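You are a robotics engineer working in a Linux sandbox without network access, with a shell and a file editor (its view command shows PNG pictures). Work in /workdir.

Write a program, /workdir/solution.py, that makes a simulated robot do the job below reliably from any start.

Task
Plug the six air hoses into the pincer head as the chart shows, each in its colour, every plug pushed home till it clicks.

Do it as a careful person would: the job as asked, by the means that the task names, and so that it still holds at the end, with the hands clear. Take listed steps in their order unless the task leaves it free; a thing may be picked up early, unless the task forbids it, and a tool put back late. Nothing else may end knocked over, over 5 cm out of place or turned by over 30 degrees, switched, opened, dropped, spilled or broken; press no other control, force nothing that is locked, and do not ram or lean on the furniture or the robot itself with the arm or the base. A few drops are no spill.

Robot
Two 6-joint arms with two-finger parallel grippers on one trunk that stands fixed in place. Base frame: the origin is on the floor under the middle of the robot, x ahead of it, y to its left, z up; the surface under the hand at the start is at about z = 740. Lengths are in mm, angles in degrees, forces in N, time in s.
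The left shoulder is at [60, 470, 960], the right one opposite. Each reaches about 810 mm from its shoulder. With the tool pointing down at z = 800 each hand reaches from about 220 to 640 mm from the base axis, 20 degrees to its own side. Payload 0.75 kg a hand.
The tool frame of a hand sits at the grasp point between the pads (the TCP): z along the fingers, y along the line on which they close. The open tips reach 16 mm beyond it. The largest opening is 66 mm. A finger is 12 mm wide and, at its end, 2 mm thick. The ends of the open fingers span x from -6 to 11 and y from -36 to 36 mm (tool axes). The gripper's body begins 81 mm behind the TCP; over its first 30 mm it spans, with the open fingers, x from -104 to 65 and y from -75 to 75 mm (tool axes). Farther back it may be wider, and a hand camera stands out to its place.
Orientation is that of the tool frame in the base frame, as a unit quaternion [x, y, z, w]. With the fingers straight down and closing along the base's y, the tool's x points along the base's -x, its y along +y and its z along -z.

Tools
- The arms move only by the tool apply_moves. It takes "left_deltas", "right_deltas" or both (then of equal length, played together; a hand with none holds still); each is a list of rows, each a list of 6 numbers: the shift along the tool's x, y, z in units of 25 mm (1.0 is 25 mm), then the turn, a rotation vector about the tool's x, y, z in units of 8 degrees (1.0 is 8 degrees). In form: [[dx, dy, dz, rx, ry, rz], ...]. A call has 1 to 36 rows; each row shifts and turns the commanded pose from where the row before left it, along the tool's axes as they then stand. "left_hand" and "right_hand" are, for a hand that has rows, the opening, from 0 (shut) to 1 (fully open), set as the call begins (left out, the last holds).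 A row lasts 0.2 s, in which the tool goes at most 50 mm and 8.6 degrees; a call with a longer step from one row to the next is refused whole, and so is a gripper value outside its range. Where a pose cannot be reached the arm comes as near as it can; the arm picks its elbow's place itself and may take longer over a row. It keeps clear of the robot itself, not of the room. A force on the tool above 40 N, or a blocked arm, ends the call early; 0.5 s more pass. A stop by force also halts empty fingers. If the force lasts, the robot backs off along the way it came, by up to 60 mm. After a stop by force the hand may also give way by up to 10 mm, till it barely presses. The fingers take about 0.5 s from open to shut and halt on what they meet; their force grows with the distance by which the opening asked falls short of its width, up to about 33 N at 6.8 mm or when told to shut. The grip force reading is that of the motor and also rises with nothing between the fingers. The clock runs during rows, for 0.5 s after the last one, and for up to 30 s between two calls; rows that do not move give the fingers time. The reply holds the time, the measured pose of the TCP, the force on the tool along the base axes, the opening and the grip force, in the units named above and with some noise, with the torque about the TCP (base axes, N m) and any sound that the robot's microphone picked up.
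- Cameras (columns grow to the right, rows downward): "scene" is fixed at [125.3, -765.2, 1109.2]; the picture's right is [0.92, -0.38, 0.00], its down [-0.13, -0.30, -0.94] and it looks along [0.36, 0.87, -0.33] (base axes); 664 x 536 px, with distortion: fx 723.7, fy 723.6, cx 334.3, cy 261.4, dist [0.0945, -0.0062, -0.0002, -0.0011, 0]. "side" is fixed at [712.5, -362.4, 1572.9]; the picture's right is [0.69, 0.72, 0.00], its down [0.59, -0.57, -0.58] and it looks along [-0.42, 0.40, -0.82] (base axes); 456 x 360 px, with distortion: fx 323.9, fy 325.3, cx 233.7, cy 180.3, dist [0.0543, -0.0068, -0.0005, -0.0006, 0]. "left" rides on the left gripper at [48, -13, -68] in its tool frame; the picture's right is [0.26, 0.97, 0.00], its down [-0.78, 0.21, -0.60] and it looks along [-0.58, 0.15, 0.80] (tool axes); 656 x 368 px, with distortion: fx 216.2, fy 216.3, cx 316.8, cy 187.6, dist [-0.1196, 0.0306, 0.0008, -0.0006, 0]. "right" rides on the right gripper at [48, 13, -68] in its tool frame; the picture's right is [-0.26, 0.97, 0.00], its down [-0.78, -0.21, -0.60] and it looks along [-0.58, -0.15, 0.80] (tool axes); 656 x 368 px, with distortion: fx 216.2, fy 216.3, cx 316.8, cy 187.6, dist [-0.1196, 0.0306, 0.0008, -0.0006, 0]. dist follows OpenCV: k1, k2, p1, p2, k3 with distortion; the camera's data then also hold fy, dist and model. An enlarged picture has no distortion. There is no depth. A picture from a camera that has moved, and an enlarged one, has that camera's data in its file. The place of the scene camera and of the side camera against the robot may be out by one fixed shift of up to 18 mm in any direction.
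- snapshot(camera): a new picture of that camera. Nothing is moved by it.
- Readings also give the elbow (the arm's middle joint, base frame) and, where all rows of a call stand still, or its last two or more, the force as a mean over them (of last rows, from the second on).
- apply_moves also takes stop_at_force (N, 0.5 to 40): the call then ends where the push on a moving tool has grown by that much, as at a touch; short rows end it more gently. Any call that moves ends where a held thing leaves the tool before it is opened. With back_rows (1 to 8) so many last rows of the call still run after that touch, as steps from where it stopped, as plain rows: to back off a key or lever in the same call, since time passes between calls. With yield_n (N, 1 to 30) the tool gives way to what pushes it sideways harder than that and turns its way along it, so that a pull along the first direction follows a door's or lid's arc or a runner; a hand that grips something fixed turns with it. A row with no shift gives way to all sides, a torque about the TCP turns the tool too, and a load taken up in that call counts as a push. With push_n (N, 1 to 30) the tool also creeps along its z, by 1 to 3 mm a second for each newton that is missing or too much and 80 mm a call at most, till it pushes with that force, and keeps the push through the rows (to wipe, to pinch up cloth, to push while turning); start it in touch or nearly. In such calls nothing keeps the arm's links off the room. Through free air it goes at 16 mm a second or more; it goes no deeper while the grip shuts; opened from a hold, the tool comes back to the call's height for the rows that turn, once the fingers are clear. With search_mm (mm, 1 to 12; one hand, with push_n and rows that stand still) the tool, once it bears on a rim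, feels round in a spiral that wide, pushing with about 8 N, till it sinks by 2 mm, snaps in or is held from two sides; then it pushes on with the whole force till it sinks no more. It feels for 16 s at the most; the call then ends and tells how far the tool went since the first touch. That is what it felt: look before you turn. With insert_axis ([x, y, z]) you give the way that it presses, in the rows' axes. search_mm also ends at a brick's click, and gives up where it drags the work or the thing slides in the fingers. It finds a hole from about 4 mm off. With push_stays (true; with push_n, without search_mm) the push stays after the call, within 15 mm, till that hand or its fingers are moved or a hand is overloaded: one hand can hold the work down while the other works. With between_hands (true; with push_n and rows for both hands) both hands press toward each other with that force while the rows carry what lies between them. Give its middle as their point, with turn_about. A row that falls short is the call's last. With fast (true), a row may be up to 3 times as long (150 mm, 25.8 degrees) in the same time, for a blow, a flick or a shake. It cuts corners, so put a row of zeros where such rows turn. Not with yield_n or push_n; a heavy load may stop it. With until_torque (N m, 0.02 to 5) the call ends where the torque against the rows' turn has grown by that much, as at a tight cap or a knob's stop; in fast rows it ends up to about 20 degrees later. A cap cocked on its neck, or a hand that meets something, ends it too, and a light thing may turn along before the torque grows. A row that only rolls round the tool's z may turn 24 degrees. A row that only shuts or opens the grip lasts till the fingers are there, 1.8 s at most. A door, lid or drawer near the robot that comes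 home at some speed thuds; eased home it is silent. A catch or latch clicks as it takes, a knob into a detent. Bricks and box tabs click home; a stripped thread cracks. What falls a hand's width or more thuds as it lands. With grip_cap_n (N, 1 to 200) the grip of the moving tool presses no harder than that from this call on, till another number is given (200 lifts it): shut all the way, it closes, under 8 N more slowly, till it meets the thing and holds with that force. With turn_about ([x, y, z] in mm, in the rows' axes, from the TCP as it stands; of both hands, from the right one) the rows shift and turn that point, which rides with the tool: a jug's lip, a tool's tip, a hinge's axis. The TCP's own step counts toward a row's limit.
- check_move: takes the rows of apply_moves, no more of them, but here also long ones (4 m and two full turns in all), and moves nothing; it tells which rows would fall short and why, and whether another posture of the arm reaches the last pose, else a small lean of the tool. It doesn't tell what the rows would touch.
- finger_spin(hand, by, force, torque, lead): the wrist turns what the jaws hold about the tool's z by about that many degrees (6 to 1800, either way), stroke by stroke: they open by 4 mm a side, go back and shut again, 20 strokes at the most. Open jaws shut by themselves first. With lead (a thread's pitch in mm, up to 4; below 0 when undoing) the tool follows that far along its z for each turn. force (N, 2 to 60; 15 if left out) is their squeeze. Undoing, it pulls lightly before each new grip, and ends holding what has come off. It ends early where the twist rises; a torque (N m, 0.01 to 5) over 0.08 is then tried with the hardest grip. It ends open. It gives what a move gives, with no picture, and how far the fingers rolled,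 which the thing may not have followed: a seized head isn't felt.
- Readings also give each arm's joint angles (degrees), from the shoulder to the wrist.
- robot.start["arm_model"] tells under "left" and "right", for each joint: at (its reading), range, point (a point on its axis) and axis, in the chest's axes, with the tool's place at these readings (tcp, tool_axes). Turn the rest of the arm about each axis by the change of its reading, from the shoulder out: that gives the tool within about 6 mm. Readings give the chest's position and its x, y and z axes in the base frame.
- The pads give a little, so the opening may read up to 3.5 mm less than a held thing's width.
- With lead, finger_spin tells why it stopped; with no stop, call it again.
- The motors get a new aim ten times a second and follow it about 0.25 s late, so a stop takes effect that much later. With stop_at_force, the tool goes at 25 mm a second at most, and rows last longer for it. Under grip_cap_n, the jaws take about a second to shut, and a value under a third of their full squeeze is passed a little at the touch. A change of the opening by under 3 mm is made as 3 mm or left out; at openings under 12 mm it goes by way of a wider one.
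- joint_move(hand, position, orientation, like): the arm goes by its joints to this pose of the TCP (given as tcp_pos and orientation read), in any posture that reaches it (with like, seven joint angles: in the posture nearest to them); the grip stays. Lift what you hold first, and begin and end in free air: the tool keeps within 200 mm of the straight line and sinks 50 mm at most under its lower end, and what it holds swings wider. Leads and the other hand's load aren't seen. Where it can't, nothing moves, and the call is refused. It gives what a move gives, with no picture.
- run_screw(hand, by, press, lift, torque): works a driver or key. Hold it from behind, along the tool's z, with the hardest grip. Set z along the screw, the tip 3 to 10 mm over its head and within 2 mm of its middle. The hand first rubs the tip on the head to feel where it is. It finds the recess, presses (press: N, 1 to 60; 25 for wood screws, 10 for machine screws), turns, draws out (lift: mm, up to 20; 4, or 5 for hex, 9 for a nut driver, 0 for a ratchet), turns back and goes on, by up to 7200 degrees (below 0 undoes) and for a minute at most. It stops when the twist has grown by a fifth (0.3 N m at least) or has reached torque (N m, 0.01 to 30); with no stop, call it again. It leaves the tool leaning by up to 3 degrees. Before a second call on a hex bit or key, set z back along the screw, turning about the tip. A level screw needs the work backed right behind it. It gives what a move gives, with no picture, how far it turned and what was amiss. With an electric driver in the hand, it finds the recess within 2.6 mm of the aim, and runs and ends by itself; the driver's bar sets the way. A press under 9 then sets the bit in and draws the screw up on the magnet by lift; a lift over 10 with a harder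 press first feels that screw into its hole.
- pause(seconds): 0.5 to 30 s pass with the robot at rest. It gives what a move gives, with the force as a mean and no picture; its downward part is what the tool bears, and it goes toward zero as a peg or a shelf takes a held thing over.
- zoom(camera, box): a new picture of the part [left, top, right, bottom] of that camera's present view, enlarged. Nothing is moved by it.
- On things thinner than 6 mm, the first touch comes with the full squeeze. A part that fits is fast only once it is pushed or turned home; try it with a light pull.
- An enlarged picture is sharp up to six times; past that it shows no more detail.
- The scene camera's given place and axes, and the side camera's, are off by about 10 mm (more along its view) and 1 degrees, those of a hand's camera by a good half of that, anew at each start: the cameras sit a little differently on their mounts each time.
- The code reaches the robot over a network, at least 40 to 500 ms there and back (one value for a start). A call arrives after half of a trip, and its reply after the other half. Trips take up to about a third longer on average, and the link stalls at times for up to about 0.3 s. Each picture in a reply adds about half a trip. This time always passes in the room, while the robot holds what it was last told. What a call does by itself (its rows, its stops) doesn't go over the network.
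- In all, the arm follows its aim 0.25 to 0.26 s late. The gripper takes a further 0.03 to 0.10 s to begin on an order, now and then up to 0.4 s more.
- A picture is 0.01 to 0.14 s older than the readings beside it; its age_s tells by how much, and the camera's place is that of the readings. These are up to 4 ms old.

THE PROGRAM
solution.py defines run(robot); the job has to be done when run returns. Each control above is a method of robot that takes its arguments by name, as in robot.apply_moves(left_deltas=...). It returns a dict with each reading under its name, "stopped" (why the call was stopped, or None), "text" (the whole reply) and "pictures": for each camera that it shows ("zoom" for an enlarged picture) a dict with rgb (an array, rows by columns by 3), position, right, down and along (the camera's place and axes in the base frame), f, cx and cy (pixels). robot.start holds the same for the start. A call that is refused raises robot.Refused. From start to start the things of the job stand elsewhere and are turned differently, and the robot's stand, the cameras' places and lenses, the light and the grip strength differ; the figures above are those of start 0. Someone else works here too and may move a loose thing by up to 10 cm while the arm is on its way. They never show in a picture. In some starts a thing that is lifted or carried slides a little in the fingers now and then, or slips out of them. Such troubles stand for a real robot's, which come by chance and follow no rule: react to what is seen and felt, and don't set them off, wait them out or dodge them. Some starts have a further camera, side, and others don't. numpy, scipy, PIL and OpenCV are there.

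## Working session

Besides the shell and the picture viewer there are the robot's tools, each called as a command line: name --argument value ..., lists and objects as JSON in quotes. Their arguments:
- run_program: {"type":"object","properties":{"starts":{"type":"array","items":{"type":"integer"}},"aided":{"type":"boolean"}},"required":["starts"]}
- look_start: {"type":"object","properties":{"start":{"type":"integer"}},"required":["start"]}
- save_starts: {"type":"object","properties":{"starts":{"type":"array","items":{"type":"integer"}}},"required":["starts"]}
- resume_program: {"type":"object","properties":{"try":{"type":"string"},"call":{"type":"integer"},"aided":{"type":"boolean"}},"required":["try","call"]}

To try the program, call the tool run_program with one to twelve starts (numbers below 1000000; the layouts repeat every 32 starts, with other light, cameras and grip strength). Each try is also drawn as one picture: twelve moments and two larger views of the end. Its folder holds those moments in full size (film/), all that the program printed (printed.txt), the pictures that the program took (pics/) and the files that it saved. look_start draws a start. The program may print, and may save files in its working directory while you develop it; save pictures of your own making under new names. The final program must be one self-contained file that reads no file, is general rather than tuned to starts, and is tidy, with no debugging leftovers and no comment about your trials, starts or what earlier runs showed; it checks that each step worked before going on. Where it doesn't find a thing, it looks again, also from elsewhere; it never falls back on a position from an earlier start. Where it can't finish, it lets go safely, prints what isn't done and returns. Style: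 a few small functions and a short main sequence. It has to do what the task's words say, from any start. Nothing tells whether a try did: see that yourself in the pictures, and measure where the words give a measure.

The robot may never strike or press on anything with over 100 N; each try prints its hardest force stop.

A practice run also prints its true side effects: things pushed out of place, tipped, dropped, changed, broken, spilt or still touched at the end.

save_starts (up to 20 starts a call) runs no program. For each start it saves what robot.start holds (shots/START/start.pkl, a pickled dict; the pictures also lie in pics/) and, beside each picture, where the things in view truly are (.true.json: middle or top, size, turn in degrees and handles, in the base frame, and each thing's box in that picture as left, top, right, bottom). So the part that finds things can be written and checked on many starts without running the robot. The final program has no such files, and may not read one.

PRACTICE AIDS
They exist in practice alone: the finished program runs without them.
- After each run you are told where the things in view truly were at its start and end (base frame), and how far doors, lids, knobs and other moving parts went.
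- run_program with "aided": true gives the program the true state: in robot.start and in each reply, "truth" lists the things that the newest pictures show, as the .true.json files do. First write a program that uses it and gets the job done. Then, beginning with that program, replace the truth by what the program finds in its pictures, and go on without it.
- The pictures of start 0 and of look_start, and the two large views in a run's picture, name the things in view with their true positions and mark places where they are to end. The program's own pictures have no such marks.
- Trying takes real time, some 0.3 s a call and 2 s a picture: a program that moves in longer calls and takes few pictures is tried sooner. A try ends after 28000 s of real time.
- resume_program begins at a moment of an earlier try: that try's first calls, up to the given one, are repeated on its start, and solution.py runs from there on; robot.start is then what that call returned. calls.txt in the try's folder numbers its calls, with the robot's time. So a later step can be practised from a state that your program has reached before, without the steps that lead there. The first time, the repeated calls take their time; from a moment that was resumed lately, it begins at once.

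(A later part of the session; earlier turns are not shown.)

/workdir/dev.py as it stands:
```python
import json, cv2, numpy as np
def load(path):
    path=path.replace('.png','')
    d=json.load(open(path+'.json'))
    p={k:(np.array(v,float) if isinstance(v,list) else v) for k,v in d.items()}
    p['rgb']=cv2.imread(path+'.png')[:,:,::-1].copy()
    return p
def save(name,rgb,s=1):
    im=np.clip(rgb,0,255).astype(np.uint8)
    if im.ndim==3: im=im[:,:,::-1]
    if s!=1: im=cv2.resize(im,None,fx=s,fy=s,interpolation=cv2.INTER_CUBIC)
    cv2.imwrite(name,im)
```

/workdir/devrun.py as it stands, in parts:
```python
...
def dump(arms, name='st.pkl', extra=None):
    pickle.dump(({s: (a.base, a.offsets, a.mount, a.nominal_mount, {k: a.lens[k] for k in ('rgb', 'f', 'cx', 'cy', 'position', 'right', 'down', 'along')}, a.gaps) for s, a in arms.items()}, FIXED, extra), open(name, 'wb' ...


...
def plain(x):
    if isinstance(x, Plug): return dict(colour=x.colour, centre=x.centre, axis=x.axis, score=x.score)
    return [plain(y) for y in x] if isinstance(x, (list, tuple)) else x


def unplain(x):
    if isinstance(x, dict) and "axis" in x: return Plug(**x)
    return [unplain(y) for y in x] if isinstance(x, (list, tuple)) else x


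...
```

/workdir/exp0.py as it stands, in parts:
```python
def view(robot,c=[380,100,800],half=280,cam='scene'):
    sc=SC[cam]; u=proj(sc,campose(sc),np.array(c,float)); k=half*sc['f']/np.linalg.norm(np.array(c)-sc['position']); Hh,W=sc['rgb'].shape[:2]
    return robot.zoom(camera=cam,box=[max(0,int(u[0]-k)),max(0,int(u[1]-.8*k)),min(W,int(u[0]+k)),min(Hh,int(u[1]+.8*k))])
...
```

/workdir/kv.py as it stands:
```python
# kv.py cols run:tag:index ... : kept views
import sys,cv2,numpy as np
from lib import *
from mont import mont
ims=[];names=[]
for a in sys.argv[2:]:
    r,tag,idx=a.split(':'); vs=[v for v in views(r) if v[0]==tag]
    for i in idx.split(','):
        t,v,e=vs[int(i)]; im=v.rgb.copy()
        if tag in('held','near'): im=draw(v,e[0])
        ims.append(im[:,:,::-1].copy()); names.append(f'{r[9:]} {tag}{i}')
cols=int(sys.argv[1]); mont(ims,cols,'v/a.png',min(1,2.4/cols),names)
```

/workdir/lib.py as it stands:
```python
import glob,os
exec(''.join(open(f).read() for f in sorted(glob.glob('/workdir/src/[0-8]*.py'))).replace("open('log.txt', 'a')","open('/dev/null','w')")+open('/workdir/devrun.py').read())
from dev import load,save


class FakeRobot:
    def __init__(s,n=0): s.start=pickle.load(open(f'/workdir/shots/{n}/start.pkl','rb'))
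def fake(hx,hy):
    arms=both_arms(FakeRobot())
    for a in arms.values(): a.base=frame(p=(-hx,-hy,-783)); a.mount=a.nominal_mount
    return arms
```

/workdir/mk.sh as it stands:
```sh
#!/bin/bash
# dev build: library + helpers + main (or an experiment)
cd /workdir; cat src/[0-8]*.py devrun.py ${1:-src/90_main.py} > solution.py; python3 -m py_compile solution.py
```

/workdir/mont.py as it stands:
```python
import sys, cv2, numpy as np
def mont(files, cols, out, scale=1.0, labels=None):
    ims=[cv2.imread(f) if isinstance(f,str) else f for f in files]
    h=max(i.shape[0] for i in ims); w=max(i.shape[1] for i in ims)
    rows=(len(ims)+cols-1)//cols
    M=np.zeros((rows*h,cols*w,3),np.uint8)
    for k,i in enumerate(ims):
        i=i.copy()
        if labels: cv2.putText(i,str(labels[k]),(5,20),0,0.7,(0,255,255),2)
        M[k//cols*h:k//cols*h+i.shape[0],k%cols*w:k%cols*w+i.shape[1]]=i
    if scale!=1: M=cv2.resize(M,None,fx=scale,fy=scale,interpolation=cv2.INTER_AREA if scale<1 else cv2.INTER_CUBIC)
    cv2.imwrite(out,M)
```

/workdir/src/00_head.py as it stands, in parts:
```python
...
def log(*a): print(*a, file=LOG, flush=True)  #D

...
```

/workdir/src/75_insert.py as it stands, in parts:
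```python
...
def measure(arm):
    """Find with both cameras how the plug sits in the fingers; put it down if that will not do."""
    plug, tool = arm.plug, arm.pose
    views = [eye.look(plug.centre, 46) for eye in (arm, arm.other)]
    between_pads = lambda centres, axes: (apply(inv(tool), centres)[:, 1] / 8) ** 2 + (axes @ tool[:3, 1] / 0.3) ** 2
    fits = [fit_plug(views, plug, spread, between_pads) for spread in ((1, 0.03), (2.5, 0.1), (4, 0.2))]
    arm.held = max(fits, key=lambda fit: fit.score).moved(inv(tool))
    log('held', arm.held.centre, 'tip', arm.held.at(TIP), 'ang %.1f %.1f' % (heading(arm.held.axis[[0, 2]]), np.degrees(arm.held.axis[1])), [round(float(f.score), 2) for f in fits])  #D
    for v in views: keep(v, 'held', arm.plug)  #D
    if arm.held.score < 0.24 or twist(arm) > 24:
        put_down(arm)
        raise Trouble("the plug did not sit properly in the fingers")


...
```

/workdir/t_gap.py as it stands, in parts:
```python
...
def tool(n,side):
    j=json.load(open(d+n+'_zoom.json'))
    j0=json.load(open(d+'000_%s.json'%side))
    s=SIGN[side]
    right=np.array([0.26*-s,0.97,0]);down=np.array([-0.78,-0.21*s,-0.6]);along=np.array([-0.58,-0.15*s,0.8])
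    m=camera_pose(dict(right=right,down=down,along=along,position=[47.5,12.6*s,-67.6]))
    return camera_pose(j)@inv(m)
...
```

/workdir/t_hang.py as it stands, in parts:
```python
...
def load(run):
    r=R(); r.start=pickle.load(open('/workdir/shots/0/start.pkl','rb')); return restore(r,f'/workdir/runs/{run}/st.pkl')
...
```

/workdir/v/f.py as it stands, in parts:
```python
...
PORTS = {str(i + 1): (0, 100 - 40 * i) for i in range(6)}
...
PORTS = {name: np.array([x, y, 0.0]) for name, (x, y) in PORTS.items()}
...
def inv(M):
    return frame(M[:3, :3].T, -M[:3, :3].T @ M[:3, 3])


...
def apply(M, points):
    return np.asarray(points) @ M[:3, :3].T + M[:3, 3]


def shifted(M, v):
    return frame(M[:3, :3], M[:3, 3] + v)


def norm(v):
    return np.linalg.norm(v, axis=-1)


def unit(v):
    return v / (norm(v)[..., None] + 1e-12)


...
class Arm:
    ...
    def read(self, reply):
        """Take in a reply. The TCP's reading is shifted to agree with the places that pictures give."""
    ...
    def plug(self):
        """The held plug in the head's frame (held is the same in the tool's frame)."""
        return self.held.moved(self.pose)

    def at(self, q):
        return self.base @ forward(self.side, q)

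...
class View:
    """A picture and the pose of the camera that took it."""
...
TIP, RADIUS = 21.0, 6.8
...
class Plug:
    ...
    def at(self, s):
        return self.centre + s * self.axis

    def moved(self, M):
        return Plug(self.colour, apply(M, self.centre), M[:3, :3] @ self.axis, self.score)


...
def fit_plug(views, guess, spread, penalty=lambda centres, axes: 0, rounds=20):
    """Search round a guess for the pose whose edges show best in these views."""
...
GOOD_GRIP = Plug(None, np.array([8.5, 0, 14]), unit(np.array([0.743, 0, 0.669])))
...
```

```bash
cd /workdir; cat > above_eval.py <<'EOF'
from lib import *
from multiprocessing import Pool
D=pickle.load(open('above.pkl','rb'))
def vw(r): return View(dict(rgb=cv2.imdecode(r[1],1)[:,:,::-1].copy(),f=r[2],cx=r[3][0],cy=r[3][1]),None,r[4])
def one(d):
    v=vw(d['raw']); tool=d['tool']; plug=unplain(d['raw'][5])[0]
    bp=lambda centres, axes: (apply(inv(tool), centres)[:, 1] / 8) ** 2 + (axes @ tool[:3, 1] / 0.3) ** 2
    own=max((fit_plug([v],plug,s,bp) for s in ((1,.03),(2.5,.1))),key=lambda f:f.score)
    return [plain(p) for p in (plug,own)]
if __name__=='__main__':
    with Pool(2) as p: R=p.map(one,D,10)
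    pickle.dump(R,open('above_r.pkl','wb'))
EOF
OMP_NUM_THREADS=1 python3 above_eval.py; cat > above_an2.py <<'EOF'
from lib import *
np.set_printoptions(precision=1)
D=pickle.load(open('above.pkl','rb'));R=pickle.load(open('above_r.pkl','rb'))
for d,r in zip(D,R):
    d['est'],d['own']=unplain(r); eye=d['raw'][4][:3,3]; ah=unit((PORTS[d['port']]-eye)*[1,1,0]); d['B']=np.array([ah,np.cross(Z,ah),Z])
    d['d']=d['B']@(d['own'].at(TIP)-d['est'].at(TIP)); d['ang']=np.degrees(np.cross(d['est'].axis,d['own'].axis))@d['tool'][:3,1]
    d['aim']=d['B']@(d['est'].at(TIP)-PORTS[d['port']])
ok=[d for d in D if d['res'] is not None and d['stands'] and d['stands']<1.5 and -9<d['res'][2]<-5]
o=np.array([d['d'] for d in ok]); r=np.array([d['B']@d['res'] for d in ok]); a=np.array([d['ang'] for d in ok])
print(len(ok),o.mean(0).round(2).tolist(),o.std(0).round(2).tolist(),a.mean(),a.std()); print(np.corrcoef(np.c_[o,r].T).round(2)[:3,3:].tolist())
for w in (0,.25,.5,1): print(w,(r+w*o).std(0).round(2).tolist())
for d in D:
    if d['pecks'] or norm(d['d'])>3.5: print(d['run'],d['port'],d['side'][0],'pecks',d['pecks'],'aim',d['aim'],'res',None if d['res'] is None else d['B']@d['res'],d['stands'],'moved',d['d'],'ang %.1f s %.2f'%(d['ang'],d['own'].score))
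EOF
python3 above_an2.py
```

```text
637 [-0.63, -0.01, -0.68] [0.92, 0.36, 0.62] 3.7267975765198944 2.6505521340332727
[[-0.07, -0.12, -0.0], [-0.02, -0.38, -0.01], [0.13, 0.01, 0.02]]
0 [0.82, 0.5, 0.48]
0.25 [0.83, 0.48, 0.5]
0.5 [0.91, 0.46, 0.57]
1 [1.19, 0.49, 0.79]
057_start101 RIGHT blue r pecks 0 aim [-0.3 -0.3  3.3] res [ 2.4  0.4 -7.4] 0.53 moved [-3.5 -0.3 -0.3] ang 7.5 s 0.61
062_start111 1 r pecks 0 aim [-0.1 -0.1  1.8] res [ 0.1  0.3 -7.2] 0.96 moved [-3.5 -0.8 -0.8] ang 5.5 s 0.47
062_start117 2 r pecks 2 aim [ 0.  -0.6  3. ] res [ 1.7  0.9 -8.1] 0.98 moved [-1.2 -0.2 -0.3] ang 3.7 s 0.52
062_start119 LEFT blue l pecks 1 aim [0.8 0.7 2.5] res [ 0.2  0.7 -8.4] 0.75 moved [ 2.7 -0.8 -3.3] ang -2.0 s 0.51
062_start123 TOE blue l pecks 0 aim [0.1 0.5 3.3] res [ 0.5 -0.7 -7.1] 0.8 moved [-2.5  0.9 -2.3] ang 7.6 s 0.54
062_start123 5 r pecks 3 aim [ 0.1 -0.4  3.8] res [ 2.4 -0.1 -6.6] 0.82 moved [ 0.9  0.7 -0.7] ang 0.7 s 0.61
062_start145 6 r pecks 0 aim [0.5 0.1 2.3] res [ 0.3  0.4 -7.3] 0.5 moved [-3.7 -0.2 -0.7] ang 9.7 s 0.58
064_start129 TOE red r pecks 1 aim [0.6 0.5 2.8] res [ 1.  -1.6 -5.5] 1.09 moved [1.7 0.6 0.6] ang -2.8 s 0.56
064_start129 TOE red l pecks 2 aim [ 0.9 -0.5  1. ] res [-0.1  0.6 -6.8] 1.17 moved [-0.7  0.2 -0.8] ang 5.4 s 0.50
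064_start129 3 r pecks 4 aim [0.6 0.1 1.2] res [-2.1 -0.7 -7.7] 0.92 moved [0.8 1.  0.7] ang -1.4 s 0.61
064_start129 LEFT blue l pecks 1 aim [ 1.7 -0.9  1.9] res [ 7.  -0.7 -6.8] 3.44 moved [ 2.2 -0.4 -2.3] ang 4.1 s 0.51
064_start131 6 l pecks 2 aim [-0.6  0.   3. ] res [ 0.4 -0.  -6.7] 1.05 moved [ 1.2 -0.  -0.5] ang 2.2 s 0.44
064_start138 TOE blue l pecks 0 aim [-0.4 -0.2  2.9] res [-0.8 -0.5 -6.6] 0.87 moved [-1.4 -1.8 -3.2] ang 2.8 s 0.51
064_start144 LEFT red l pecks 0 aim [-0.3 -0.4  2.8] res [-0.8  1.2 -8.2] 0.89 moved [-0.3  0.1 -3.7] ang 15.9 s 0.51
064_start150 2 l pecks 2 aim [1.  0.1 3.2] res [ 0.3  0.6 -6.8] 1.03 moved [ 0.9  0.1 -0. ] ang 0.3 s 0.57
064_start150 1 l pecks 1 aim [-0.6  0.2  3. ] res [ 3.   0.8 -7. ] 0.87 moved [0.6 0.1 0. ] ang -0.4 s 0.52
064_start150 RIGHT red r pecks 1 aim [0.7 1.7 2.8] res [ 1.7 -0.2 -6.5] 0.43 moved [-0.5 -0.1 -0.3] ang 2.3 s 0.60
064_start159 2 l pecks 1 aim [ 0.4 -0.8  2.9] res [ 3.4  0.4 -6.5] 1.11 moved [-0.2 -0.6  0.4] ang -1.0 s 0.55
066_start1025 TOE red r pecks 2 aim [-0.1 -0.5  3.5] res [ 4.4  1.1 -5.9] 0.87 moved [1.5 0.7 1. ] ang -5.2 s 0.60
066_start1025 TOE red l pecks 1 aim [-0.4  0.3  3.5] res [ 2.6  0.4 -6. ] 1.09 moved [-1.8  0.2 -0.6] ang 8.7 s 0.55
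066_start1025 LEFT blue l pecks 3 aim [-0.2 -0.5  3. ] res [-1.5  0.7 -6.5] 0.91 moved [ 1.8 -0.3 -0.9] ang 5.0 s 0.47
066_start1025 RIGHT red r pecks 3 aim [0.2 0.5 2.2] res None None moved [-0.2  0.4  0.6] ang -0.5 s 0.63
066_start1025 RIGHT red r pecks 6 aim [ 0.  -0.5  3.2] res [ -1.2  -3.8 -13.5] 2.46 moved [ 0.1 -1.8 -0. ] ang -1.9 s 0.59
066_start1025 RIGHT blue r pecks 4 aim [-0.3 -0.2  2.8] res [ -0.5  -1.8 -12.4] 2.1 moved [2.5 0.8 0.2] ang -5.2 s 0.64
066_start1025 RIGHT blue r pecks 1 aim [-0.  -0.4  2.9] res [  1.4  -4.7 -13.9] 2.29 moved [2.  0.6 0.4] ang -4.2 s 0.56
066_start1025 RIGHT blue r pecks 2 aim [ 0.4 -0.3  3.5] res [  1.7  -0.8 -17.3] 2.08 moved [ 1.9 -1.1  0.4] ang -4.5 s 0.58
066_start1029 TOE red r pecks 4 aim [1.1 1.  3.9] res [-0.9  0.8 -7. ] 0.67 moved [-1.1 -0.2 -1.1] ang 4.3 s 0.59
066_start1029 LEFT red l pecks 8 aim [-0.6  0.2  3.1] res [  0.3  -1.9 -21.3] 0.5 moved [-2.9  1.3 -1.2] ang 9.5 s 0.52
066_start1029 2 l pecks 1 aim [-0.2  0.5  2.9] res [ 1.5  0.1 -7.5] 0.95 moved [-0.3 -0.1 -0.2] ang 1.7 s 0.57
066_start1031 RIGHT red r pecks 4 aim [-0.1 -0.8  4. ] res [  2.    9.9 -20.3] 2.08 moved [-1.3  0.1 -0.5] ang 3.8 s 0.68
066_start1046 RIGHT blue r pecks 13 aim [-0.8  0.1  2.9] res None None moved [1.7 0.4 0.2] ang -2.1 s 0.57
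066_start1055 RIGHT red r pecks 0 aim [-0.1  0.6  3.2] res [ 1.1  0.9 -7.4] 0.53 moved [-4.  -0.9 -0.5] ang 8.6 s 0.61
066_start1059 5 r pecks 2 aim [-0.2 -0.2  4. ] res [ 1.8  0.6 -7. ] 0.77 moved [-3.3 -1.1 -2.2] ang 8.6 s 0.58
```

```bash
cd /workdir; python3 - <<'EOF'
import re,glob,numpy as np
np.set_printoptions(precision=1,suppress=True)
rows=[]
for f in sorted(glob.glob('runs/057*/log.txt')+glob.glob('runs/06[246]*/log.txt')):
    L=open(f).read().split('\n')
    P=lambda l:np.array(re.search(r' p \[(.*?)\]',l)[1].split(),float)
    for i,l in enumerate(L):
        if l.startswith('PORT'): w=l.split(); side,yaw,port=w[-4],float(w[-3]),' '.join(w[1:-4])
        if l.startswith('above') and all(' p [' in L[i+k] for k in(-1,1,2)):
            a=np.array(l[l.index('[')+1:-1].split(),float)
            nxt=next(x for x in L[i+1:] if x.startswith(('PECK','started','TROUBLE')))
            t1=a+P(L[i+1])-P(L[i-1]); t2=a+P(L[i+2])-P(L[i-1])
            rows.append((nxt.startswith('PECK'),a,t1,t2,f[5:-8],port,side,yaw))
ok=[r for r in rows if not r[0]]
for k in (1,2,3):
    v=np.array([r[k] for r in ok]); print(k,v.mean(0),v.std(0).round(2).tolist(),np.percentile(np.hypot(v[:,0],v[:,1]),[50,90,99]))
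for r in rows:
    if r[0]: print(*r[4:],*r[1:4])
EOF
```

```text
1 [-0.  -0.   3.1] [0.56, 0.65, 0.96] [0.6 1.3 2.5]
2 [-0.3  0.  -2. ] [0.5, 0.54, 0.53] [0.6 1.2 1.9]
3 [-0.3  0.  -3.9] [0.49, 0.55, 0.57] [0.6 1.2 1.8]
062_start117 2 right -10.0 [-0.2 -0.6  3. ] [0.8 3.3 0.4] [ 0.9  3.3 -0.6]
062_start119 LEFT blue left -100.0 [ 0.7 -0.8  2.5] [ 0.6 -0.7  2.1] [ 0.6 -0.7  2.1]
062_start123 5 right 90.0 [0.4 0.1 3.8] [-0.8  2.4 -0.4] [-0.6  2.6 -0.5]
064_start129 TOE red right 60.0 [0.  0.8 2.8] [-0.1  2.   2.1] [-0.5  2.2 -1.9]
064_start129 TOE red left -80.0 [-0.2 -1.   1. ] [-1.4 -1.1 -1.3] [-0.6 -0.8 -2.4]
064_start129 3 right 30.0 [0.5 0.4 1.2] [1.5 2.3 2. ] [ 1.1  1.7 -1.8]
064_start129 LEFT blue left -90.0 [-0.6 -1.9  1.9] [-0.7 -2.3  0.8] [-0.2 -2.7  0.6]
064_start131 6 left -30.0 [-0.5  0.3  3. ] [-1.1 -2.7 -0.6] [-1. -3. -1.]
064_start150 2 left -70.0 [ 0.6 -0.8  3.2] [ 2.6 -1.4  0. ] [ 2.9 -1.5 -0.7]
064_start150 1 left -70.0 [-0.1  0.6  3. ] [ 2.1 -0.1 -1.7] [ 2.2 -0.1 -1.8]
064_start150 RIGHT red right 80.0 [-1.4  1.3  2.8] [-2.2  2.4 -0.3] [-1.9  2.5 -0.4]
064_start159 2 left -70.0 [-0.5 -0.8  2.9] [-1.9 -2.5 -0.8] [-1.5 -2.8 -0.9]
066_start1025 TOE red right 60.0 [ 0.3 -0.3  3.5] [ 1.   0.1 -1.6] [ 1.1  0.4 -1.9]
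066_start1025 TOE red left -80.0 [0.2 0.5 3.5] [ 1.6 -0.8 -0.6] [ 1.6 -0.9 -0.9]
066_start1025 LEFT blue left -90.0 [-0.5  0.2  3. ] [ 0.9 -0.6  0.5] [ 2.  -0.8  0.6]
066_start1025 RIGHT red right 80.0 [-0.4  0.4  2.2] [2.2 2.  3.2] [ 1.3  1.1 -1.1]
066_start1025 RIGHT red right 80.0 [ 0.5 -0.1  3.2] [ 1.   0.4 -0.8] [ 1.2  0.9 -0.7]
066_start1025 RIGHT blue right 70.0 [ 0.  -0.3  2.8] [ 1.4  0.  -1.2] [ 1.5  0.5 -1.3]
066_start1025 RIGHT blue right 70.0 [ 0.3 -0.2  2.9] [ 0.4  1.6 -0.8] [ 0.6  1.5 -1.5]
066_start1025 RIGHT blue right 70.0 [0.5 0.3 3.5] [ 0.7  1.  -1.3] [ 1.   1.5 -1.3]
066_start1029 TOE red right 70.0 [-0.3  1.5  3.9] [-2.3  2.3 -0.2] [-2.4  2.4 -0.1]
066_start1029 LEFT red left -70.0 [-0.1  0.6  3.1] [ 0.3 -0.7  0. ] [ 0.5 -1.7 -0.5]
066_start1029 2 left -70.0 [0.4 0.5 2.9] [-2.5 -1.  -0.5] [-2.2 -1.3 -0.6]
066_start1031 RIGHT red right 90.0 [ 0.7 -0.2  4. ] [-1.1 -0.7 -0.6] [-0.7  0.1 -1. ]
066_start1046 RIGHT blue right 70.0 [-0.5 -0.6  2.9] [ 0.2  1.7 -1.3] [ 1.1  2.3 -1.3]
066_start1059 5 right 20.0 [-0.2 -0.2  4. ] [0.4 0.3 0.1] [ 0.9  0.4 -0.3]
```

```bash
cd /workdir; cat > meas_eval2.py <<'EOF'
from lib import *
import sys,time,copy
from multiprocessing import Pool
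D=pickle.load(open('meas.pkl','rb'));R=pickle.load(open('meas_r.pkl','rb'))
def vw(r): return View(dict(rgb=cv2.imdecode(r[1],1)[:,:,::-1].copy(),f=r[2],cx=r[3][0],cy=r[3][1]),None,r[4])
def one(a):
    d,r=a
    views=[vw(x) for x in d['raw']]; tool=d['tool']; plug=unplain(r)[0]
    bp=lambda centres, axes: (apply(inv(tool), centres)[:, 1] / 8) ** 2 + (axes @ tool[:3, 1] / 0.3) ** 2
    n=unit(np.cross(plug.centre-views[0].eye,plug.centre-views[1].eye)); pose=views[1].pose; out=[]
    for s in (-2,-1.5,-1,-.5,0,.5,1,1.5,2):
        views[1].pose=shifted(pose,s*n)
        out.append(fit_plug(views,plug,(1,.06),bp,rounds=14))
    return plain(out)
if __name__=='__main__':
    with Pool(2) as p: R=p.map(one,list(zip(D,R)),10)
    pickle.dump(R,open('meas_r2.pkl','wb'))
EOF
time OMP_NUM_THREADS=1 timeout 570 python3 meas_eval2.py
```

```text
real	9m30.017s
user	0m0.543s
sys	0m0.221s
```

```bash
cd /workdir; pkill -f meas_eval2; time OMP_NUM_THREADS=1 python3 meas_eval2.py
```

```text
Still running in the background as job /tmp/bash_jobs.1000/c8bd96a90c15 (pid 16556).
```

```bash
cd /workdir; cat > meas_an2.py <<'EOF'
from meas_an import *
R2=pickle.load(open('meas_r2.pkl','rb')); S=np.arange(-2,2.1,.5)
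for d,r in zip(D,R2):
    fits=unplain(r); i=int(np.argmax([f.score for f in fits])); d['new']=fits[i]; d['slack']=S[i]
    d['B']=np.array([d['ah'],np.cross(Z,d['ah']),Z]); d['mv']=d['B']@(d['new'].at(TIP)-d['both'].at(TIP))
    d['an']=np.degrees(np.cross(d['both'].axis,d['new'].axis))@d['tool'][:3,1]
r=np.array([d['B']@d['res'] for d in ok]); m=np.array([d['mv'] for d in ok]); s=np.array([d['slack'] for d in ok])
print('slack',s.mean(),s.std(),'moved',m.mean(0),m.std(0)); print(np.corrcoef(np.c_[m,r].T)[:3,3:])
for w in (0,.5,1): print(w,(r+w*m).std(0))
big=abs(m[:,0])>.8; print(big.sum(),r[big].std(0),(r+m)[big].std(0), np.corrcoef(m[big,0],r[big,0])[0,1])
for d in D:
    if d['pecks']: print(d['run'],d['port'],d['side'][0],'pecks',d['pecks'],'res',None if d['res'] is None else d['B']@d['res'],'slack',d['slack'],'moved',d['mv'],'ang %.1f s %.2f %.2f'%(d['an'],d['both'].score,d['new'].score))
EOF
python3 meas_an2.py
```

```text
slack 0.1554160125588697 0.5265536400802349 moved [-0.14 -0.   -0.07] [0.45 0.15 0.2 ]
[[-0.05 -0.11  0.07]
 [-0.   -0.04 -0.08]
 [-0.06 -0.14  0.04]]
0 [0.82 0.5  0.48]
0.5 [0.84 0.5  0.49]
1 [0.91 0.52 0.53]
51 [0.97 0.57 0.58] [1.54 0.63 0.8 ] 0.14937423671765165
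062_start117 2 r pecks 2 res [ 1.7  0.9 -8.1] slack 0.5 moved [-0.31  0.08 -0.21] ang 0.7 s 0.42 0.52
062_start119 LEFT blue l pecks 1 res [ 0.19  0.7  -8.4 ] slack 0.5 moved [ 0.5  -0.2   0.12] ang -1.5 s 0.50 0.50
062_start123 5 r pecks 3 res [ 2.42 -0.09 -6.6 ] slack -0.5 moved [ 0.52 -0.    0.15] ang -1.8 s 0.46 0.53
064_start129 TOE red r pecks 1 res [ 1.01 -1.62 -5.5 ] slack -1.0 moved [1.02 0.06 0.46] ang -3.9 s 0.42 0.51
064_start129 TOE red l pecks 2 res [-0.11  0.57 -6.8 ] slack -1.0 moved [-0.46 -0.01 -0.15] ang 2.0 s 0.38 0.46
064_start129 3 r pecks 4 res [-2.1  -0.68 -7.7 ] slack -1.0 moved [0.29 0.09 0.36] ang -2.5 s 0.37 0.49
064_start129 LEFT blue l pecks 1 res [ 7.   -0.52 -6.8 ] slack 0.0 moved [ 0.01 -0.    0.  ] ang -0.0 s 0.50 0.50
064_start131 6 l pecks 2 res [ 0.45 -0.03 -6.7 ] slack 1.0 moved [ 1.41 -0.2   0.43] ang -4.6 s 0.31 0.46
064_start150 2 l pecks 2 res [ 0.34  0.61 -6.8 ] slack 1.0 moved [ 0.6  -0.06  0.2 ] ang -1.6 s 0.35 0.42
064_start150 1 l pecks 1 res [ 3.03  0.73 -7.  ] slack 1.0 moved [ 0.47 -0.08  0.29] ang -2.6 s 0.35 0.44
064_start150 RIGHT red r pecks 1 res [ 1.68 -0.27 -6.5 ] slack 0.5 moved [-0.46 -0.06 -0.22] ang 1.3 s 0.48 0.51
064_start159 2 l pecks 1 res [ 3.35  0.45 -6.5 ] slack 0.5 moved [ 0.21 -0.16  0.06] ang -0.8 s 0.46 0.47
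066_start1025 TOE red r pecks 2 res [ 4.4   1.24 -5.9 ] slack -1.5 moved [0.99 0.08 0.8 ] ang -5.6 s 0.40 0.49
066_start1025 TOE red l pecks 1 res [ 2.57  0.38 -6.  ] slack -1.5 moved [-0.88  0.11 -0.14] ang 2.7 s 0.32 0.42
066_start1025 LEFT blue l pecks 3 res [-1.46  0.7  -6.5 ] slack 1.0 moved [ 1.44 -0.26  0.33] ang -3.7 s 0.38 0.44
066_start1025 RIGHT red r pecks 3 res None slack -1.0 moved [0.78 0.01 0.24] ang -2.7 s 0.38 0.52
066_start1025 RIGHT red r pecks 6 res [ -1.16  -3.85 -13.5 ] slack -1.5 moved [ 0.84 -2.28  0.63] ang -2.8 s 0.29 0.49
066_start1025 RIGHT blue r pecks 4 res [ -0.49  -1.85 -12.4 ] slack -1.0 moved [1.42 0.17 0.45] ang -4.8 s 0.33 0.43
066_start1025 RIGHT blue r pecks 1 res [  1.52  -4.64 -13.9 ] slack -1.0 moved [ 1.53 -0.    0.52] ang -4.7 s 0.32 0.44
066_start1025 RIGHT blue r pecks 2 res [  1.67  -0.81 -17.3 ] slack -1.0 moved [ 0.66 -1.67  0.31] ang -1.9 s 0.29 0.41
066_start1029 TOE red r pecks 4 res [-0.84  0.81 -7.  ] slack 0.5 moved [-0.57  0.02 -0.28] ang 1.9 s 0.49 0.51
066_start1029 LEFT red l pecks 8 res [  0.34  -1.89 -21.3 ] slack -0.5 moved [-0.44 -0.03 -0.23] ang 1.4 s 0.47 0.48
066_start1029 2 l pecks 1 res [ 1.52  0.08 -7.5 ] slack 0.0 moved [0.   0.05 0.02] ang 0.0 s 0.48 0.48
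066_start1031 RIGHT red r pecks 4 res [  2.13   9.87 -20.3 ] slack 1.0 moved [-1.22 -0.14 -0.36] ang 3.5 s 0.40 0.48
066_start1046 RIGHT blue r pecks 13 res None slack 0.0 moved [ 0.01  0.   -0.  ] ang -0.0 s 0.47 0.47
066_start1059 5 r pecks 2 res [ 1.78  0.61 -7.  ] slack 0.5 moved [-0.25 -0.01 -0.21] ang 0.7 s 0.46 0.54
```

```bash
cd /workdir; python3 - <<'EOF'
import re,glob,numpy as np
np.set_printoptions(precision=1,suppress=True)
ok=[]
for f in sorted(glob.glob('runs/049*/log.txt')+glob.glob('runs/057*/log.txt')+glob.glob('runs/06[246]*/log.txt')):
    L=open(f).read().split('\n')
    P=lambda l:np.array(re.search(r' p \[(.*?)\]',l)[1].split(),float)
    cur=None
    for i,l in enumerate(L):
        if l.startswith('PORT'): w=l.split(); port=' '.join(w[1:-4])
        if l.startswith('above'):
            a=np.array(l[l.index('[')+1:-1].split(),float); cur=dict(off=a-P(L[i-1]),z=[],final=None)
        if cur is None: continue
        if l.startswith('PECK'): cur['z'].append(float(l[l.index('[')+1:-1].split()[2]))
        if l.startswith('     press 0') and cur['final'] is None and not L[i+1].startswith('PECK'): cur['final']=(P(L[i-1])+cur['off'])[2]
        if l.startswith('started'): cur['st']=float(l[l.index('[')+1:-1].split()[2])
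        if l.startswith(('stands','TROUBLE')):
            good=l.startswith('stands') and float(l.split()[1])<1.5
            if cur['z'] or not good: print(f[5:-8],port,cur['z'],cur['final'] and round(cur['final'],1),cur.get('st'),l[:40])
            elif good: ok.append(cur['final'])
            cur=None
ok=np.array(ok); print(len(ok),np.percentile(ok,[0,1,10,50,90,97,99,100]))
EOF
```

```text
049_start86 LEFT blue [-0.8, -0.6, -1.8] -2.5 -16.1 stands 2.91
049_start93 2 [-1.2, -1.5, -1.4, -1.4, -1.7] -2.4 -5.5 stands 0.88
057_start101 4 [] None None TROUBLE stopped in row 4 (right hand): t
062_start117 2 [-0.6, -0.9] -2.1 -8.1 stands 0.98
062_start119 LEFT blue [2.2] -3.3 -8.4 stands 0.75
062_start123 5 [-0.5, -0.3, -0.5] -3.1 -6.6 stands 0.82
064_start129 TOE red [-1.7] -2.4 -5.5 stands 1.09
064_start129 TOE red [-1.5, -1.2] -4.0 -6.8 stands 1.17
064_start129 3 [-1.6, -1.9, -1.6, -1.9] -5.8 -7.7 stands 0.92
064_start129 LEFT blue [0.9] -3.3 -6.8 stands 3.44
064_start131 6 [-0.9, -0.9] -4.0 -6.7 stands 1.05
064_start150 2 [-0.5, -0.4] -4.4 -6.8 stands 1.03
064_start150 1 [-1.4] -6.2 -7.0 stands 0.87
064_start150 RIGHT red [-0.3] -4.8 -6.5 stands 0.43
064_start159 2 [-0.7] -5.0 -6.5 stands 1.11
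066_start1025 TOE red [-1.5, -2.0] -2.7 -5.9 stands 0.87
066_start1025 TOE red [-0.7] -3.3 -6.0 stands 1.09
066_start1025 LEFT blue [0.8, 0.6, 0.4] -2.8 -6.5 stands 0.91
066_start1025 RIGHT red [-1.0, -1.6, -1.3] -2.0 None TROUBLE the plug did not enter port RIGH
066_start1025 RIGHT red [-0.5, -0.7, -1.4, -1.5, -1.9, -1.4] -2.2 -13.5 stands 2.46
066_start1025 RIGHT blue [-1.0, -1.3, -1.7, -1.1] -2.7 -12.4 stands 2.10
066_start1025 RIGHT blue [-1.2] -2.2 -13.9 stands 2.29
066_start1025 RIGHT blue [-0.8, -1.2] -2.1 -17.3 stands 2.08
066_start1029 TOE red [-0.2, -0.4, -0.4, -0.7] -3.5 -7.0 stands 0.67
066_start1029 LEFT red [-0.4, -0.3, -0.3, -0.3, -0.6, -1.0, -1.5, -1.7] -2.6 -21.3 stands 0.50
066_start1029 2 [-0.6] -6.1 -7.5 stands 0.95
066_start1031 RIGHT red [-0.7, -1.2, -1.6, -2.0] -2.6 -20.3 stands 2.08
066_start1046 RIGHT blue [-0.4, -1.0, -1.0, -1.3, -1.4, -1.1, -0.4, -1.7, -1.5, -1.0, -1.9, -1.7, -1.9] -2.3 None TROUBLE the plug did not enter port RIGH
066_start1059 5 [-1.9, -1.7] -3.2 -7.0 stands 0.77
769 [-6.5 -5.9 -4.5 -3.9 -3.3 -3.1 -2.9 -2.2]
```

```bash
cd /workdir; f() { grep "^HOSE\|^PORT\|^TROUBLE\|^MISSED\|^SNAG\|^stands\|^started\|^HOME\|^held\|^PECK 0\|^contact\|^shut\|press [12-][0-9]" runs/$1/log.txt | sed 's/ \+/ /g; s/\[ /[/g' | cut -c1-80 ; }; f 066_start1025 | sed -n '1,52p' | tr '\n' ';'; echo; echo; f 066_start1029 | awk '/HOSE \(.2/,/HOSE \(.1/' | tr '\n' ';'; echo; echo;  f 066_start1046 | awk '/HOSE \(.6/,/xxx/' | tr '\n' ';'
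```

```text
HOSE ('3', 'TOE red') 194.3;shut [7.1 0. 17.3] [7.4 0. 6.7];shut [9.2 -0. 13.6] [7.5 -0. 6.6];PORT TOE red right 60 13 271.9;held [11.6 -0.1 11.6] tip [28.8 -0.5 23.6] ang 34.8 -1.1 [0.39, 0.39, 0.4];PECK 0 0.0 [1.5 1.2 -1.5]; press 12 sunk 1.1 [-0.1 -0. 0. ] 0; press 12 sunk 3.4 [-0.1 -0. 0. ] 2;started [1.8 4.2 -5.9];stands 0.87;PORT 3 left -20 5 327.2;held [9.3 0. 17.4] tip [27.1 0.3 28.6] ang 32.1 0.6 [0.21, 0.26, 0.35];started [0.1 -0.3 -7.1];stands 0.98;PORT 3 left -80 5 380.6;contact [-0.1 -0.6 -1.8]; press 14 sunk 2.9 [-0.1 0.2 0. ] 0; press 19 sunk 7.5 [-1. 0.1 0. ] 0;HOME 3;PORT TOE red left -100 10 416.2;MISSED;MISSED;PORT TOE red left -100 10 452.6;TROUBLE the fingers missed the plug 461.9;PORT 3 left -80 3 467.6;shut [8.8 -0. 14. ] [7.4 0. 6.8]; press -6 sunk -0.3 [0. 0. 0.] 0; press -10 sunk -0.5 [0. 0. 0.] 2; press -14 sunk -0.9 [0. 0. 0.] 4; press -18 sunk -1.9 [0. 0. 0.] 4; press -22 sunk -2.7 [0. 0. 0.] 4; press -26 sunk -4.1 [0. 0. 0.] 4; press -30 sunk -6.1 [0. 0. 0.] 4;TROUBLE the plug is stuck in port 3 505.6;PORT 3 left -80 3 511.4;shut [8.5 -0. 13.2] [7.4 0. 6.7]; press -6 sunk -0.2 [0. 0. 0.] 0; press -10 sunk -0.6 [0. 0. 0.] 2; press -14 sunk -2.2 [0. 0. 0.] 4; press -18 sunk -22.1 [0. 0. 0.] 4;shut [9.8 0. 13. ] [7.5 0. 6.6];PORT TOE red left -80 3 598.1;held [6.6 0.8 10.2] tip [23.6 0.4 22.6] ang 36.2 -0.9 [0.32, 0.31, 0.32];PECK 0 0.0 [2.3 -1.3 -0.7]; press 12 sunk 2.8 [-0. 0.1 0. ] 0; press 12 sunk 3.0 [-0. 0.1 0. ] 2;started [1. -2.4 -6. ];stands 1.09;PORT 3 right 30 17 646.5;held [11.4 0.5 13.3] tip [28.4 0.8 25.7] ang 36.2 0.9 [0.35, 0.38, 0.38]; press 12 sunk 4.1 [0. 0. 0.] 0;started [-0.2 0.6 -7.7];

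HOSE ('2', 'LEFT red') 792.7;shut [6.1 -0. 15.8] [7.4 -0. 6.7];shut [9.3 0. 13.8] [7.5 0. 6.6];PORT LEFT red left -70 3 874.8;held [11.6 -0.2 13.6] tip [27.1 -0.6 27.7] ang 42.1 -1.2 [0.44, 0.46, 0.47];PECK 0 0.0 [0.5 -2. -0.4]; press 12 sunk 1.0 [0.1 0.2 0. ] 0; press 12 sunk 18.0 [0.1 0.2 0. ] 2;started [-1.5 -1.2 -21.3];stands 0.50;PORT 2 right 30 56 1030.5;held [7. 0. 15.6] tip [22.3 0.4 30. ] ang 43.4 1.0 [0.5, 0.52, 0.52]; press 12 sunk 2.5 [-0.1 -0. 0. ] 0;started [-0.8 -0. -7.8];stands 0.82;PORT 2 left -70 10 1083.2;contact [-0.7 0.2 -2. ]; press 14 sunk 6.6 [0.1 0.2 0. ] 0;HOME 2;PORT LEFT red left -80 5 1110.3;MISSED;MISSED;PORT LEFT red left -80 5 1144.0;TROUBLE the fingers missed the plug 1157.3;PORT 2 left -80 5 1163.3;shut [8.3 -0. 12.3] [7.4 -0. 6.7]; press -6 sunk 0.0 [0. 0. 0.] 0; press -10 sunk -0.2 [0. 0. 0.] 2; press -14 sunk -0.9 [0. 0. 0.] 4; press -18 sunk -1.7 [0. 0. 0.] 4; press -22 sunk -2.7 [0. 0. 0.] 4; press -26 sunk -4.8 [0. 0. 0.] 4; press -30 sunk -7.5 [0. 0. 0.] 4;TROUBLE the plug is stuck in port 2 1203.2;PORT 2 left -80 5 1209.5;shut [9.5 0. 14.1] [7.5 0. 6.7]; press -6 sunk 0.0 [0. 0. 0.] 0; press -10 sunk -1.5 [0. 0. 0.] 2; press -14 sunk -14.4 [0. 0. 0.] 4; press -18 sunk -34.2 [0. 0. 0.] 4;shut [8.1 0. 13.2] [7.4 0. 6.7];PORT LEFT red left -70 3 1295.9;held [7.3 -0.1 11. ] tip [26.1 0.2 20.3] ang 26.1 0.6 [0.11, 0.46, 0.46]; press 12 sunk 5.0 [-0.1 0.4 0. ] 0;started [0.4 -0.6 -8.1];stands 1.03;PORT 4 right 20 48 1332.3;held [11.2 -0.4 15.8] tip [25.7 -0.1 30.9] ang 46.2 0.8 [0.49, 0.49, 0.49];started [-0.8 -0.5 -6.9];stands 0.81;PORT 4 left -10 48 1383.2;shut [11.4 0. 13.3] [7.5 -0. 6.6]; press -6 sunk -0.1 [0. 0. 0.] 0; press -10 sunk -1.7 [0. 0. 0.] 2; press -14 sunk -12.6 [0. 0. 0.] 4;PORT 2 left -70 10 1417.3;held [11.8 0.4 12.9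] tip [28.2 0.4 26. ] ang 38.6 0.2 [0.45, 0.48, 0.48];PECK 0 0.0 [-2.6 -2. -0.6];started [0.8 -1.3 -7.5];stands 0.95;PORT 2 left -70 10 1482.0;contact [1.2 -1.8 -0.8]; press 14 sunk 3.9 [-0. -0.6 0. ] 0; press 19 sunk 8.3 [-0.2 -1.3 0. ] 0;HOME 2;PORT LEFT red left -80 5 1508.0;contact [1.6 -1.1 -1.1]; press 14 sunk 3.7 [-0.2 0.2 0. ] 0; press 19 sunk 8.0 [-0.2 0.7 0. ] 0;HOME LEFT red;HOSE ('1', 'LEFT blue') 1558.7;

HOSE ('6', 'RIGHT blue') 1896.0;shut [6.8 -0. 18.3] [7.4 -0. 6.7];shut [9.5 -0. 14.5] [7.4 -0. 6.7];PORT RIGHT blue right 70 18 1991.3;held [6.4 -0.3 19. ] tip [22. 0. 33.] ang 41.9 1.0 [0.47, 0.5, 0.51];started [-0.1 0.7 -6.6];stands 0.50;PORT 6 left 10 26 2033.8;held [9.9 0.3 18.7] tip [26.4 -0.2 31.6] ang 38.2 -1.3 [0.35, 0.35, 0.36];started [-0.4 -0.3 -6.9];stands 0.95;PORT 6 right 80 10 2089.7;contact [1. 1.8 0.7]; press 14 sunk 4.7 [-0.7 -0. 0. ] 0; press 19 sunk 9.1 [0.6 -0.6 0. ] 0;HOME 6;PORT RIGHT blue right 70 23 2121.7;contact [-1.8 5. -1.7]; press 14 sunk 5.3 [0.6 0.4 0. ] 0; press 19 sunk 6.0 [1.5 1. 0. ] 0; press 23 sunk 6.4 [2.7 1.7 0. ] 0; press 25 sunk 6.5 [2.7 1.7 0. ] 2; press 26 sunk 6.6 [2.7 1.7 0. ] 4; press 28 sunk 7.0 [2.7 1.7 0. ] 2;PORT RIGHT blue right 70 23 2171.9;shut [8. -0. 13.2] [7.4 -0. 6.8]; press -6 sunk -0.3 [0. 0. 0.] 0; press -10 sunk -4.7 [0. 0. 0.] 2; press -14 sunk -29.6 [0. 0. 0.] 4;PORT RIGHT blue right 70 23 2196.4;TROUBLE the plug in port RIGHT blue did not click 2238.8;PORT RIGHT blue right 70 24 2241.9;held [10.1 -0.1 11. ] tip [28.6 0.4 20.8] ang 27.9 1.3 [0.38, 0.47, 0.47];PECK 0 0.0 [1.6 3.3 -0.4]; press 12 sunk 0.2 [-0.3 -0.4 0. ] 0; press 12 sunk 1.0 [-0.3 -0.4 0. ] 2;TROUBLE the plug did not enter port RIGHT blue 2464.6;PORT RIGHT blue right 70 27 2467.6;held [7.9 0. 12.6] tip [21.2 0.2 28.9] ang 50.7 0.5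 [0.2, 0.41, 0.41];started [-0.6 -1.3 -6.8];stands 0.65;PORT RIGHT blue right 70 23 2513.6;contact [0.6 -0.2 -2.3]; press 14 sunk 2.4 [0.2 -0.6 0. ] 0; press 19 sunk 3.0 [1.1 -0.5 0. ] 0; press 23 sunk 6.4 [1.2 0.3 0. ] 0;HOME RIGHT blue;
```

```bash
cd /workdir; python3 kv.py 3 066_start1025:above:0 066_start1025:stands:0 066_start1025:stands:2 066_start1029:above:4 066_start1029:stands:4 066_start1029:stands:6
```

```text
(no output)
```

View /workdir/v/a.png

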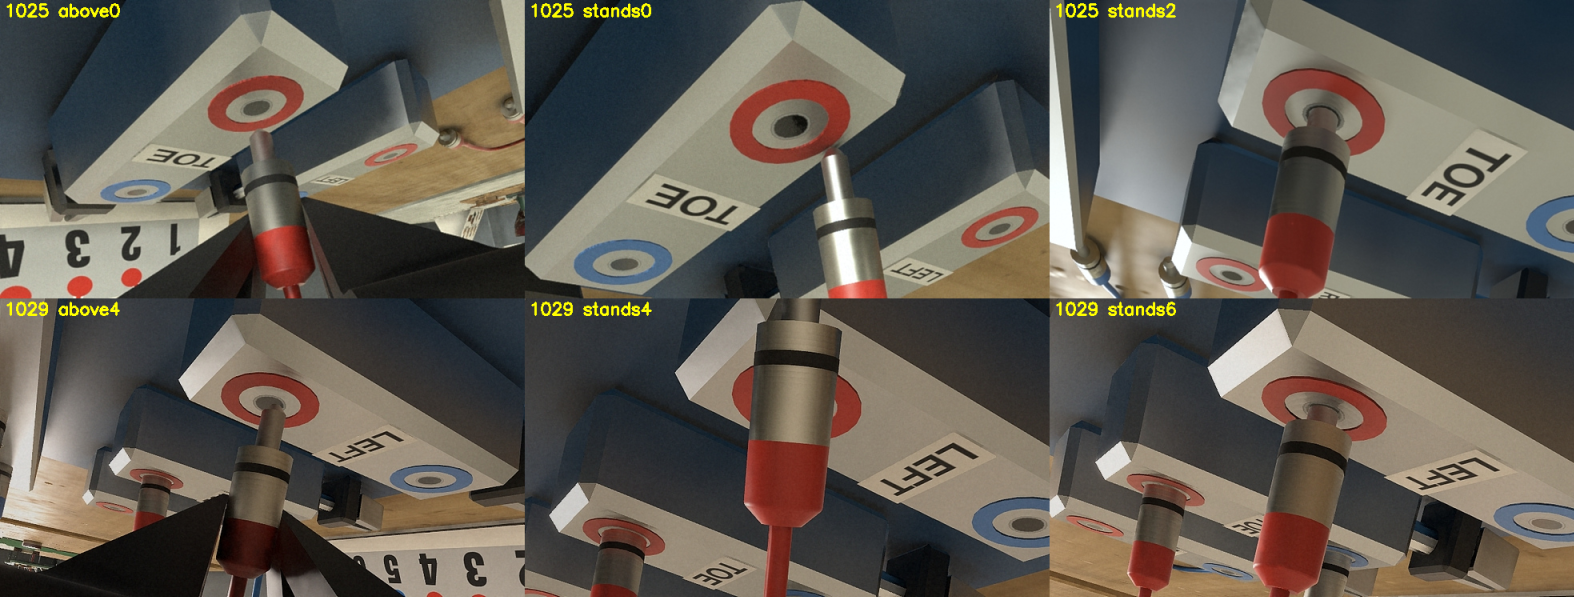

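```bash
cd /workdir; cp -r src old/src_066; python3 - <<'EOF'
def sub(f,a,b):
    s=open(f).read(); assert s.count(a)==1,(f,a); open(f,'w').write(s.replace(a,b))
f='src/75_insert.py'
sub(f,'''    arm.held = max(fits, key=lambda fit: fit.score).moved(inv(tool))
''','''    plug, second = max(fits, key=lambda fit: fit.score), views[1].pose
    across = unit(np.cross(*(plug.centre - view.eye for view in views)))
    for miss in (-1.5, -0.75, 0.75, 1.5):  # the two lines of sight may miss each other a little
        views[1].pose = shifted(second, miss * across)
        fits.append(fit_plug(views, plug, (1, 0.06), between_pads))
    arm.held = max(fits, key=lambda fit: fit.score).moved(inv(tool))
''')
EOF
sed -n 14,36p src/75_insert.py; sed -n 68,88p src/75_insert.py; grep -n "range(8)" src/*
```

```text
def measure(arm):
    """Find with both cameras how the plug sits in the fingers; put it down if that will not do."""
    plug, tool = arm.plug, arm.pose
    views = [eye.look(plug.centre, 46) for eye in (arm, arm.other)]
    between_pads = lambda centres, axes: (apply(inv(tool), centres)[:, 1] / 8) ** 2 + (axes @ tool[:3, 1] / 0.3) ** 2
    fits = [fit_plug(views, plug, spread, between_pads) for spread in ((1, 0.03), (2.5, 0.1), (4, 0.2))]
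    plug, second = max(fits, key=lambda fit: fit.score), views[1].pose
    across = unit(np.cross(*(plug.centre - view.eye for view in views)))
    for miss in (-1.5, -0.75, 0.75, 1.5):  # the two lines of sight may miss each other a little
        views[1].pose = shifted(second, miss * across)
        fits.append(fit_plug(views, plug, (1, 0.06), between_pads))
    arm.held = max(fits, key=lambda fit: fit.score).moved(inv(tool))
    log('held', arm.held.centre, 'tip', arm.held.at(TIP), 'ang %.1f %.1f' % (heading(arm.held.axis[[0, 2]]), np.degrees(arm.held.axis[1])), [round(float(f.score), 2) for f in fits])  #D
    for v in views: keep(v, 'held', arm.plug)  #D
    if arm.held.score < 0.24 or twist(arm) > 24:
        put_down(arm)
        raise Trouble("the plug did not sit properly in the fingers")


def press(arm, point, steps, limit):
    """Push a point of the tool straight down (or pull it up), step by step, till the TCP passes this height or the


def feel_for_port(arm, M):
    """Set the plug's tip down at M, and else round about it, till it sinks in. Tells whether it did."""
    for radius, count in ((0, 1), (2.2, 6), (4.2, 10)):
        for angle in np.arange(count) * 360 / count:
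            aim = shifted(M, radius * rot(Z, angle) @ X)
            arm.settle(shifted(aim, 3 * Z), 0.8)
            if not radius: keep(arm.look(PORTS[arm.pushing] + 15 * Z, 60), 'above', arm.plug, PORTS[arm.pushing]); log('above', arm.plug.at(TIP) - PORTS[arm.pushing])  #D
            arm.straight(shifted(aim, -3 * Z), step=2)
            press(arm, arm.held.at(TIP), [(4, 0)], M[2, 3] - 6.5)
            if arm.plug.at(TIP)[2] < -2:
                press(arm, arm.held.at(TIP), [(8, 0), (12, 0), (12, 2)], M[2, 3] - 6.5)
                return arm.plug.at(TIP)[2] < -5
            log('PECK', radius, angle, arm.plug.at(TIP) - PORTS[arm.pushing])  #D
    return False


def start_plug(arm, port):
    """Bring the held plug over a port, push it in as far as it goes easily, let go, and see that it stays."""
    yaw = lean_over(arm, port, held=arm.held, upright="TOE" in dict(CHART).get(port, ""))
src/80_job.py:106:    for _ in range(8):
```

```bash
cd /workdir; python3 - <<'EOF'
def sub(f,a,b):
    s=open(f).read(); assert s.count(a)==1,(f,a); open(f,'w').write(s.replace(a,b))
f='src/75_insert.py'
sub(f,'''Tells whether it did."""
    for radius, count''','''Tells whether it did."""
    depths = []
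    for radius, count''')
sub(f,'''            if arm.plug.at(TIP)[2] < -2:
''','''            depths.append(-arm.plug.at(TIP)[2])
            if depths[-1] > (2.9 if radius else 2):
''')
sub(f,'''            log('PECK', radius, angle, arm.plug.at(TIP) - PORTS[arm.pushing])  #D
''','''            log('PECK', radius, angle, arm.plug.at(TIP) - PORTS[arm.pushing])  #D
            if depths[-1] > max(2, depths[0] + 1):  # the touches are turning the plug in the fingers
                return False
''')
sub('src/80_job.py','for _ in range(8):','for _ in range(12):')
EOF
./mk.sh; python3 - <<'EOF'
from lib import *
D=pickle.load(open('meas.pkl','rb'))
import time
def vw(r): return View(dict(rgb=cv2.imdecode(r[1],1)[:,:,::-1].copy(),f=r[2],cx=r[3][0],cy=r[3][1]),None,r[4])
class A: pass
for d in [d for d in D if d['run']=='066_start1025'][-6:]:
    a=A();a.other=A();v=[vw(r) for r in d['raw']];a.look=lambda *x:v[0];a.other.look=lambda *x:v[1];a.pose=d['tool'];a.plug=GOOD_GRIP.moved(a.pose);a.plug.colour=unplain(d['raw'][0][5])[0].colour
    keep=lambda *x:None
    import lib; lib.keep=keep
    t=time.time();measure(a);print(d['port'],a.held.at(TIP),a.held.score,unplain(d['raw'][0][5])[0].moved(inv(a.pose)).at(TIP),time.time()-t)
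EOF
```

```text
4 [22.2  0.2 31.5] 0.47601298699391964 [20.3  0.2 32.3] 2.225832939147949
RIGHT blue [28.6 -1.2 27.2] 0.371323543741115 [30.1 -1.3 25.9] 2.2505507469177246
RIGHT blue [27.2 -1.4 29.3] 0.3782963039115742 [29.3 -1.4 28.2] 2.3226208686828613
RIGHT blue [29.8 -0.6 26.4] 0.3386395039605913 [30.2 -0.2 26.2] 2.22573184967041
RIGHT blue [27.5 -0.5 26. ] 0.4406902520081328 [28.2 -0.6 25.9] 2.125013589859009
6 [27.7  0.  28.8] 0.4141384094836097 [28.   0.4 28.9] 2.133789539337158
```

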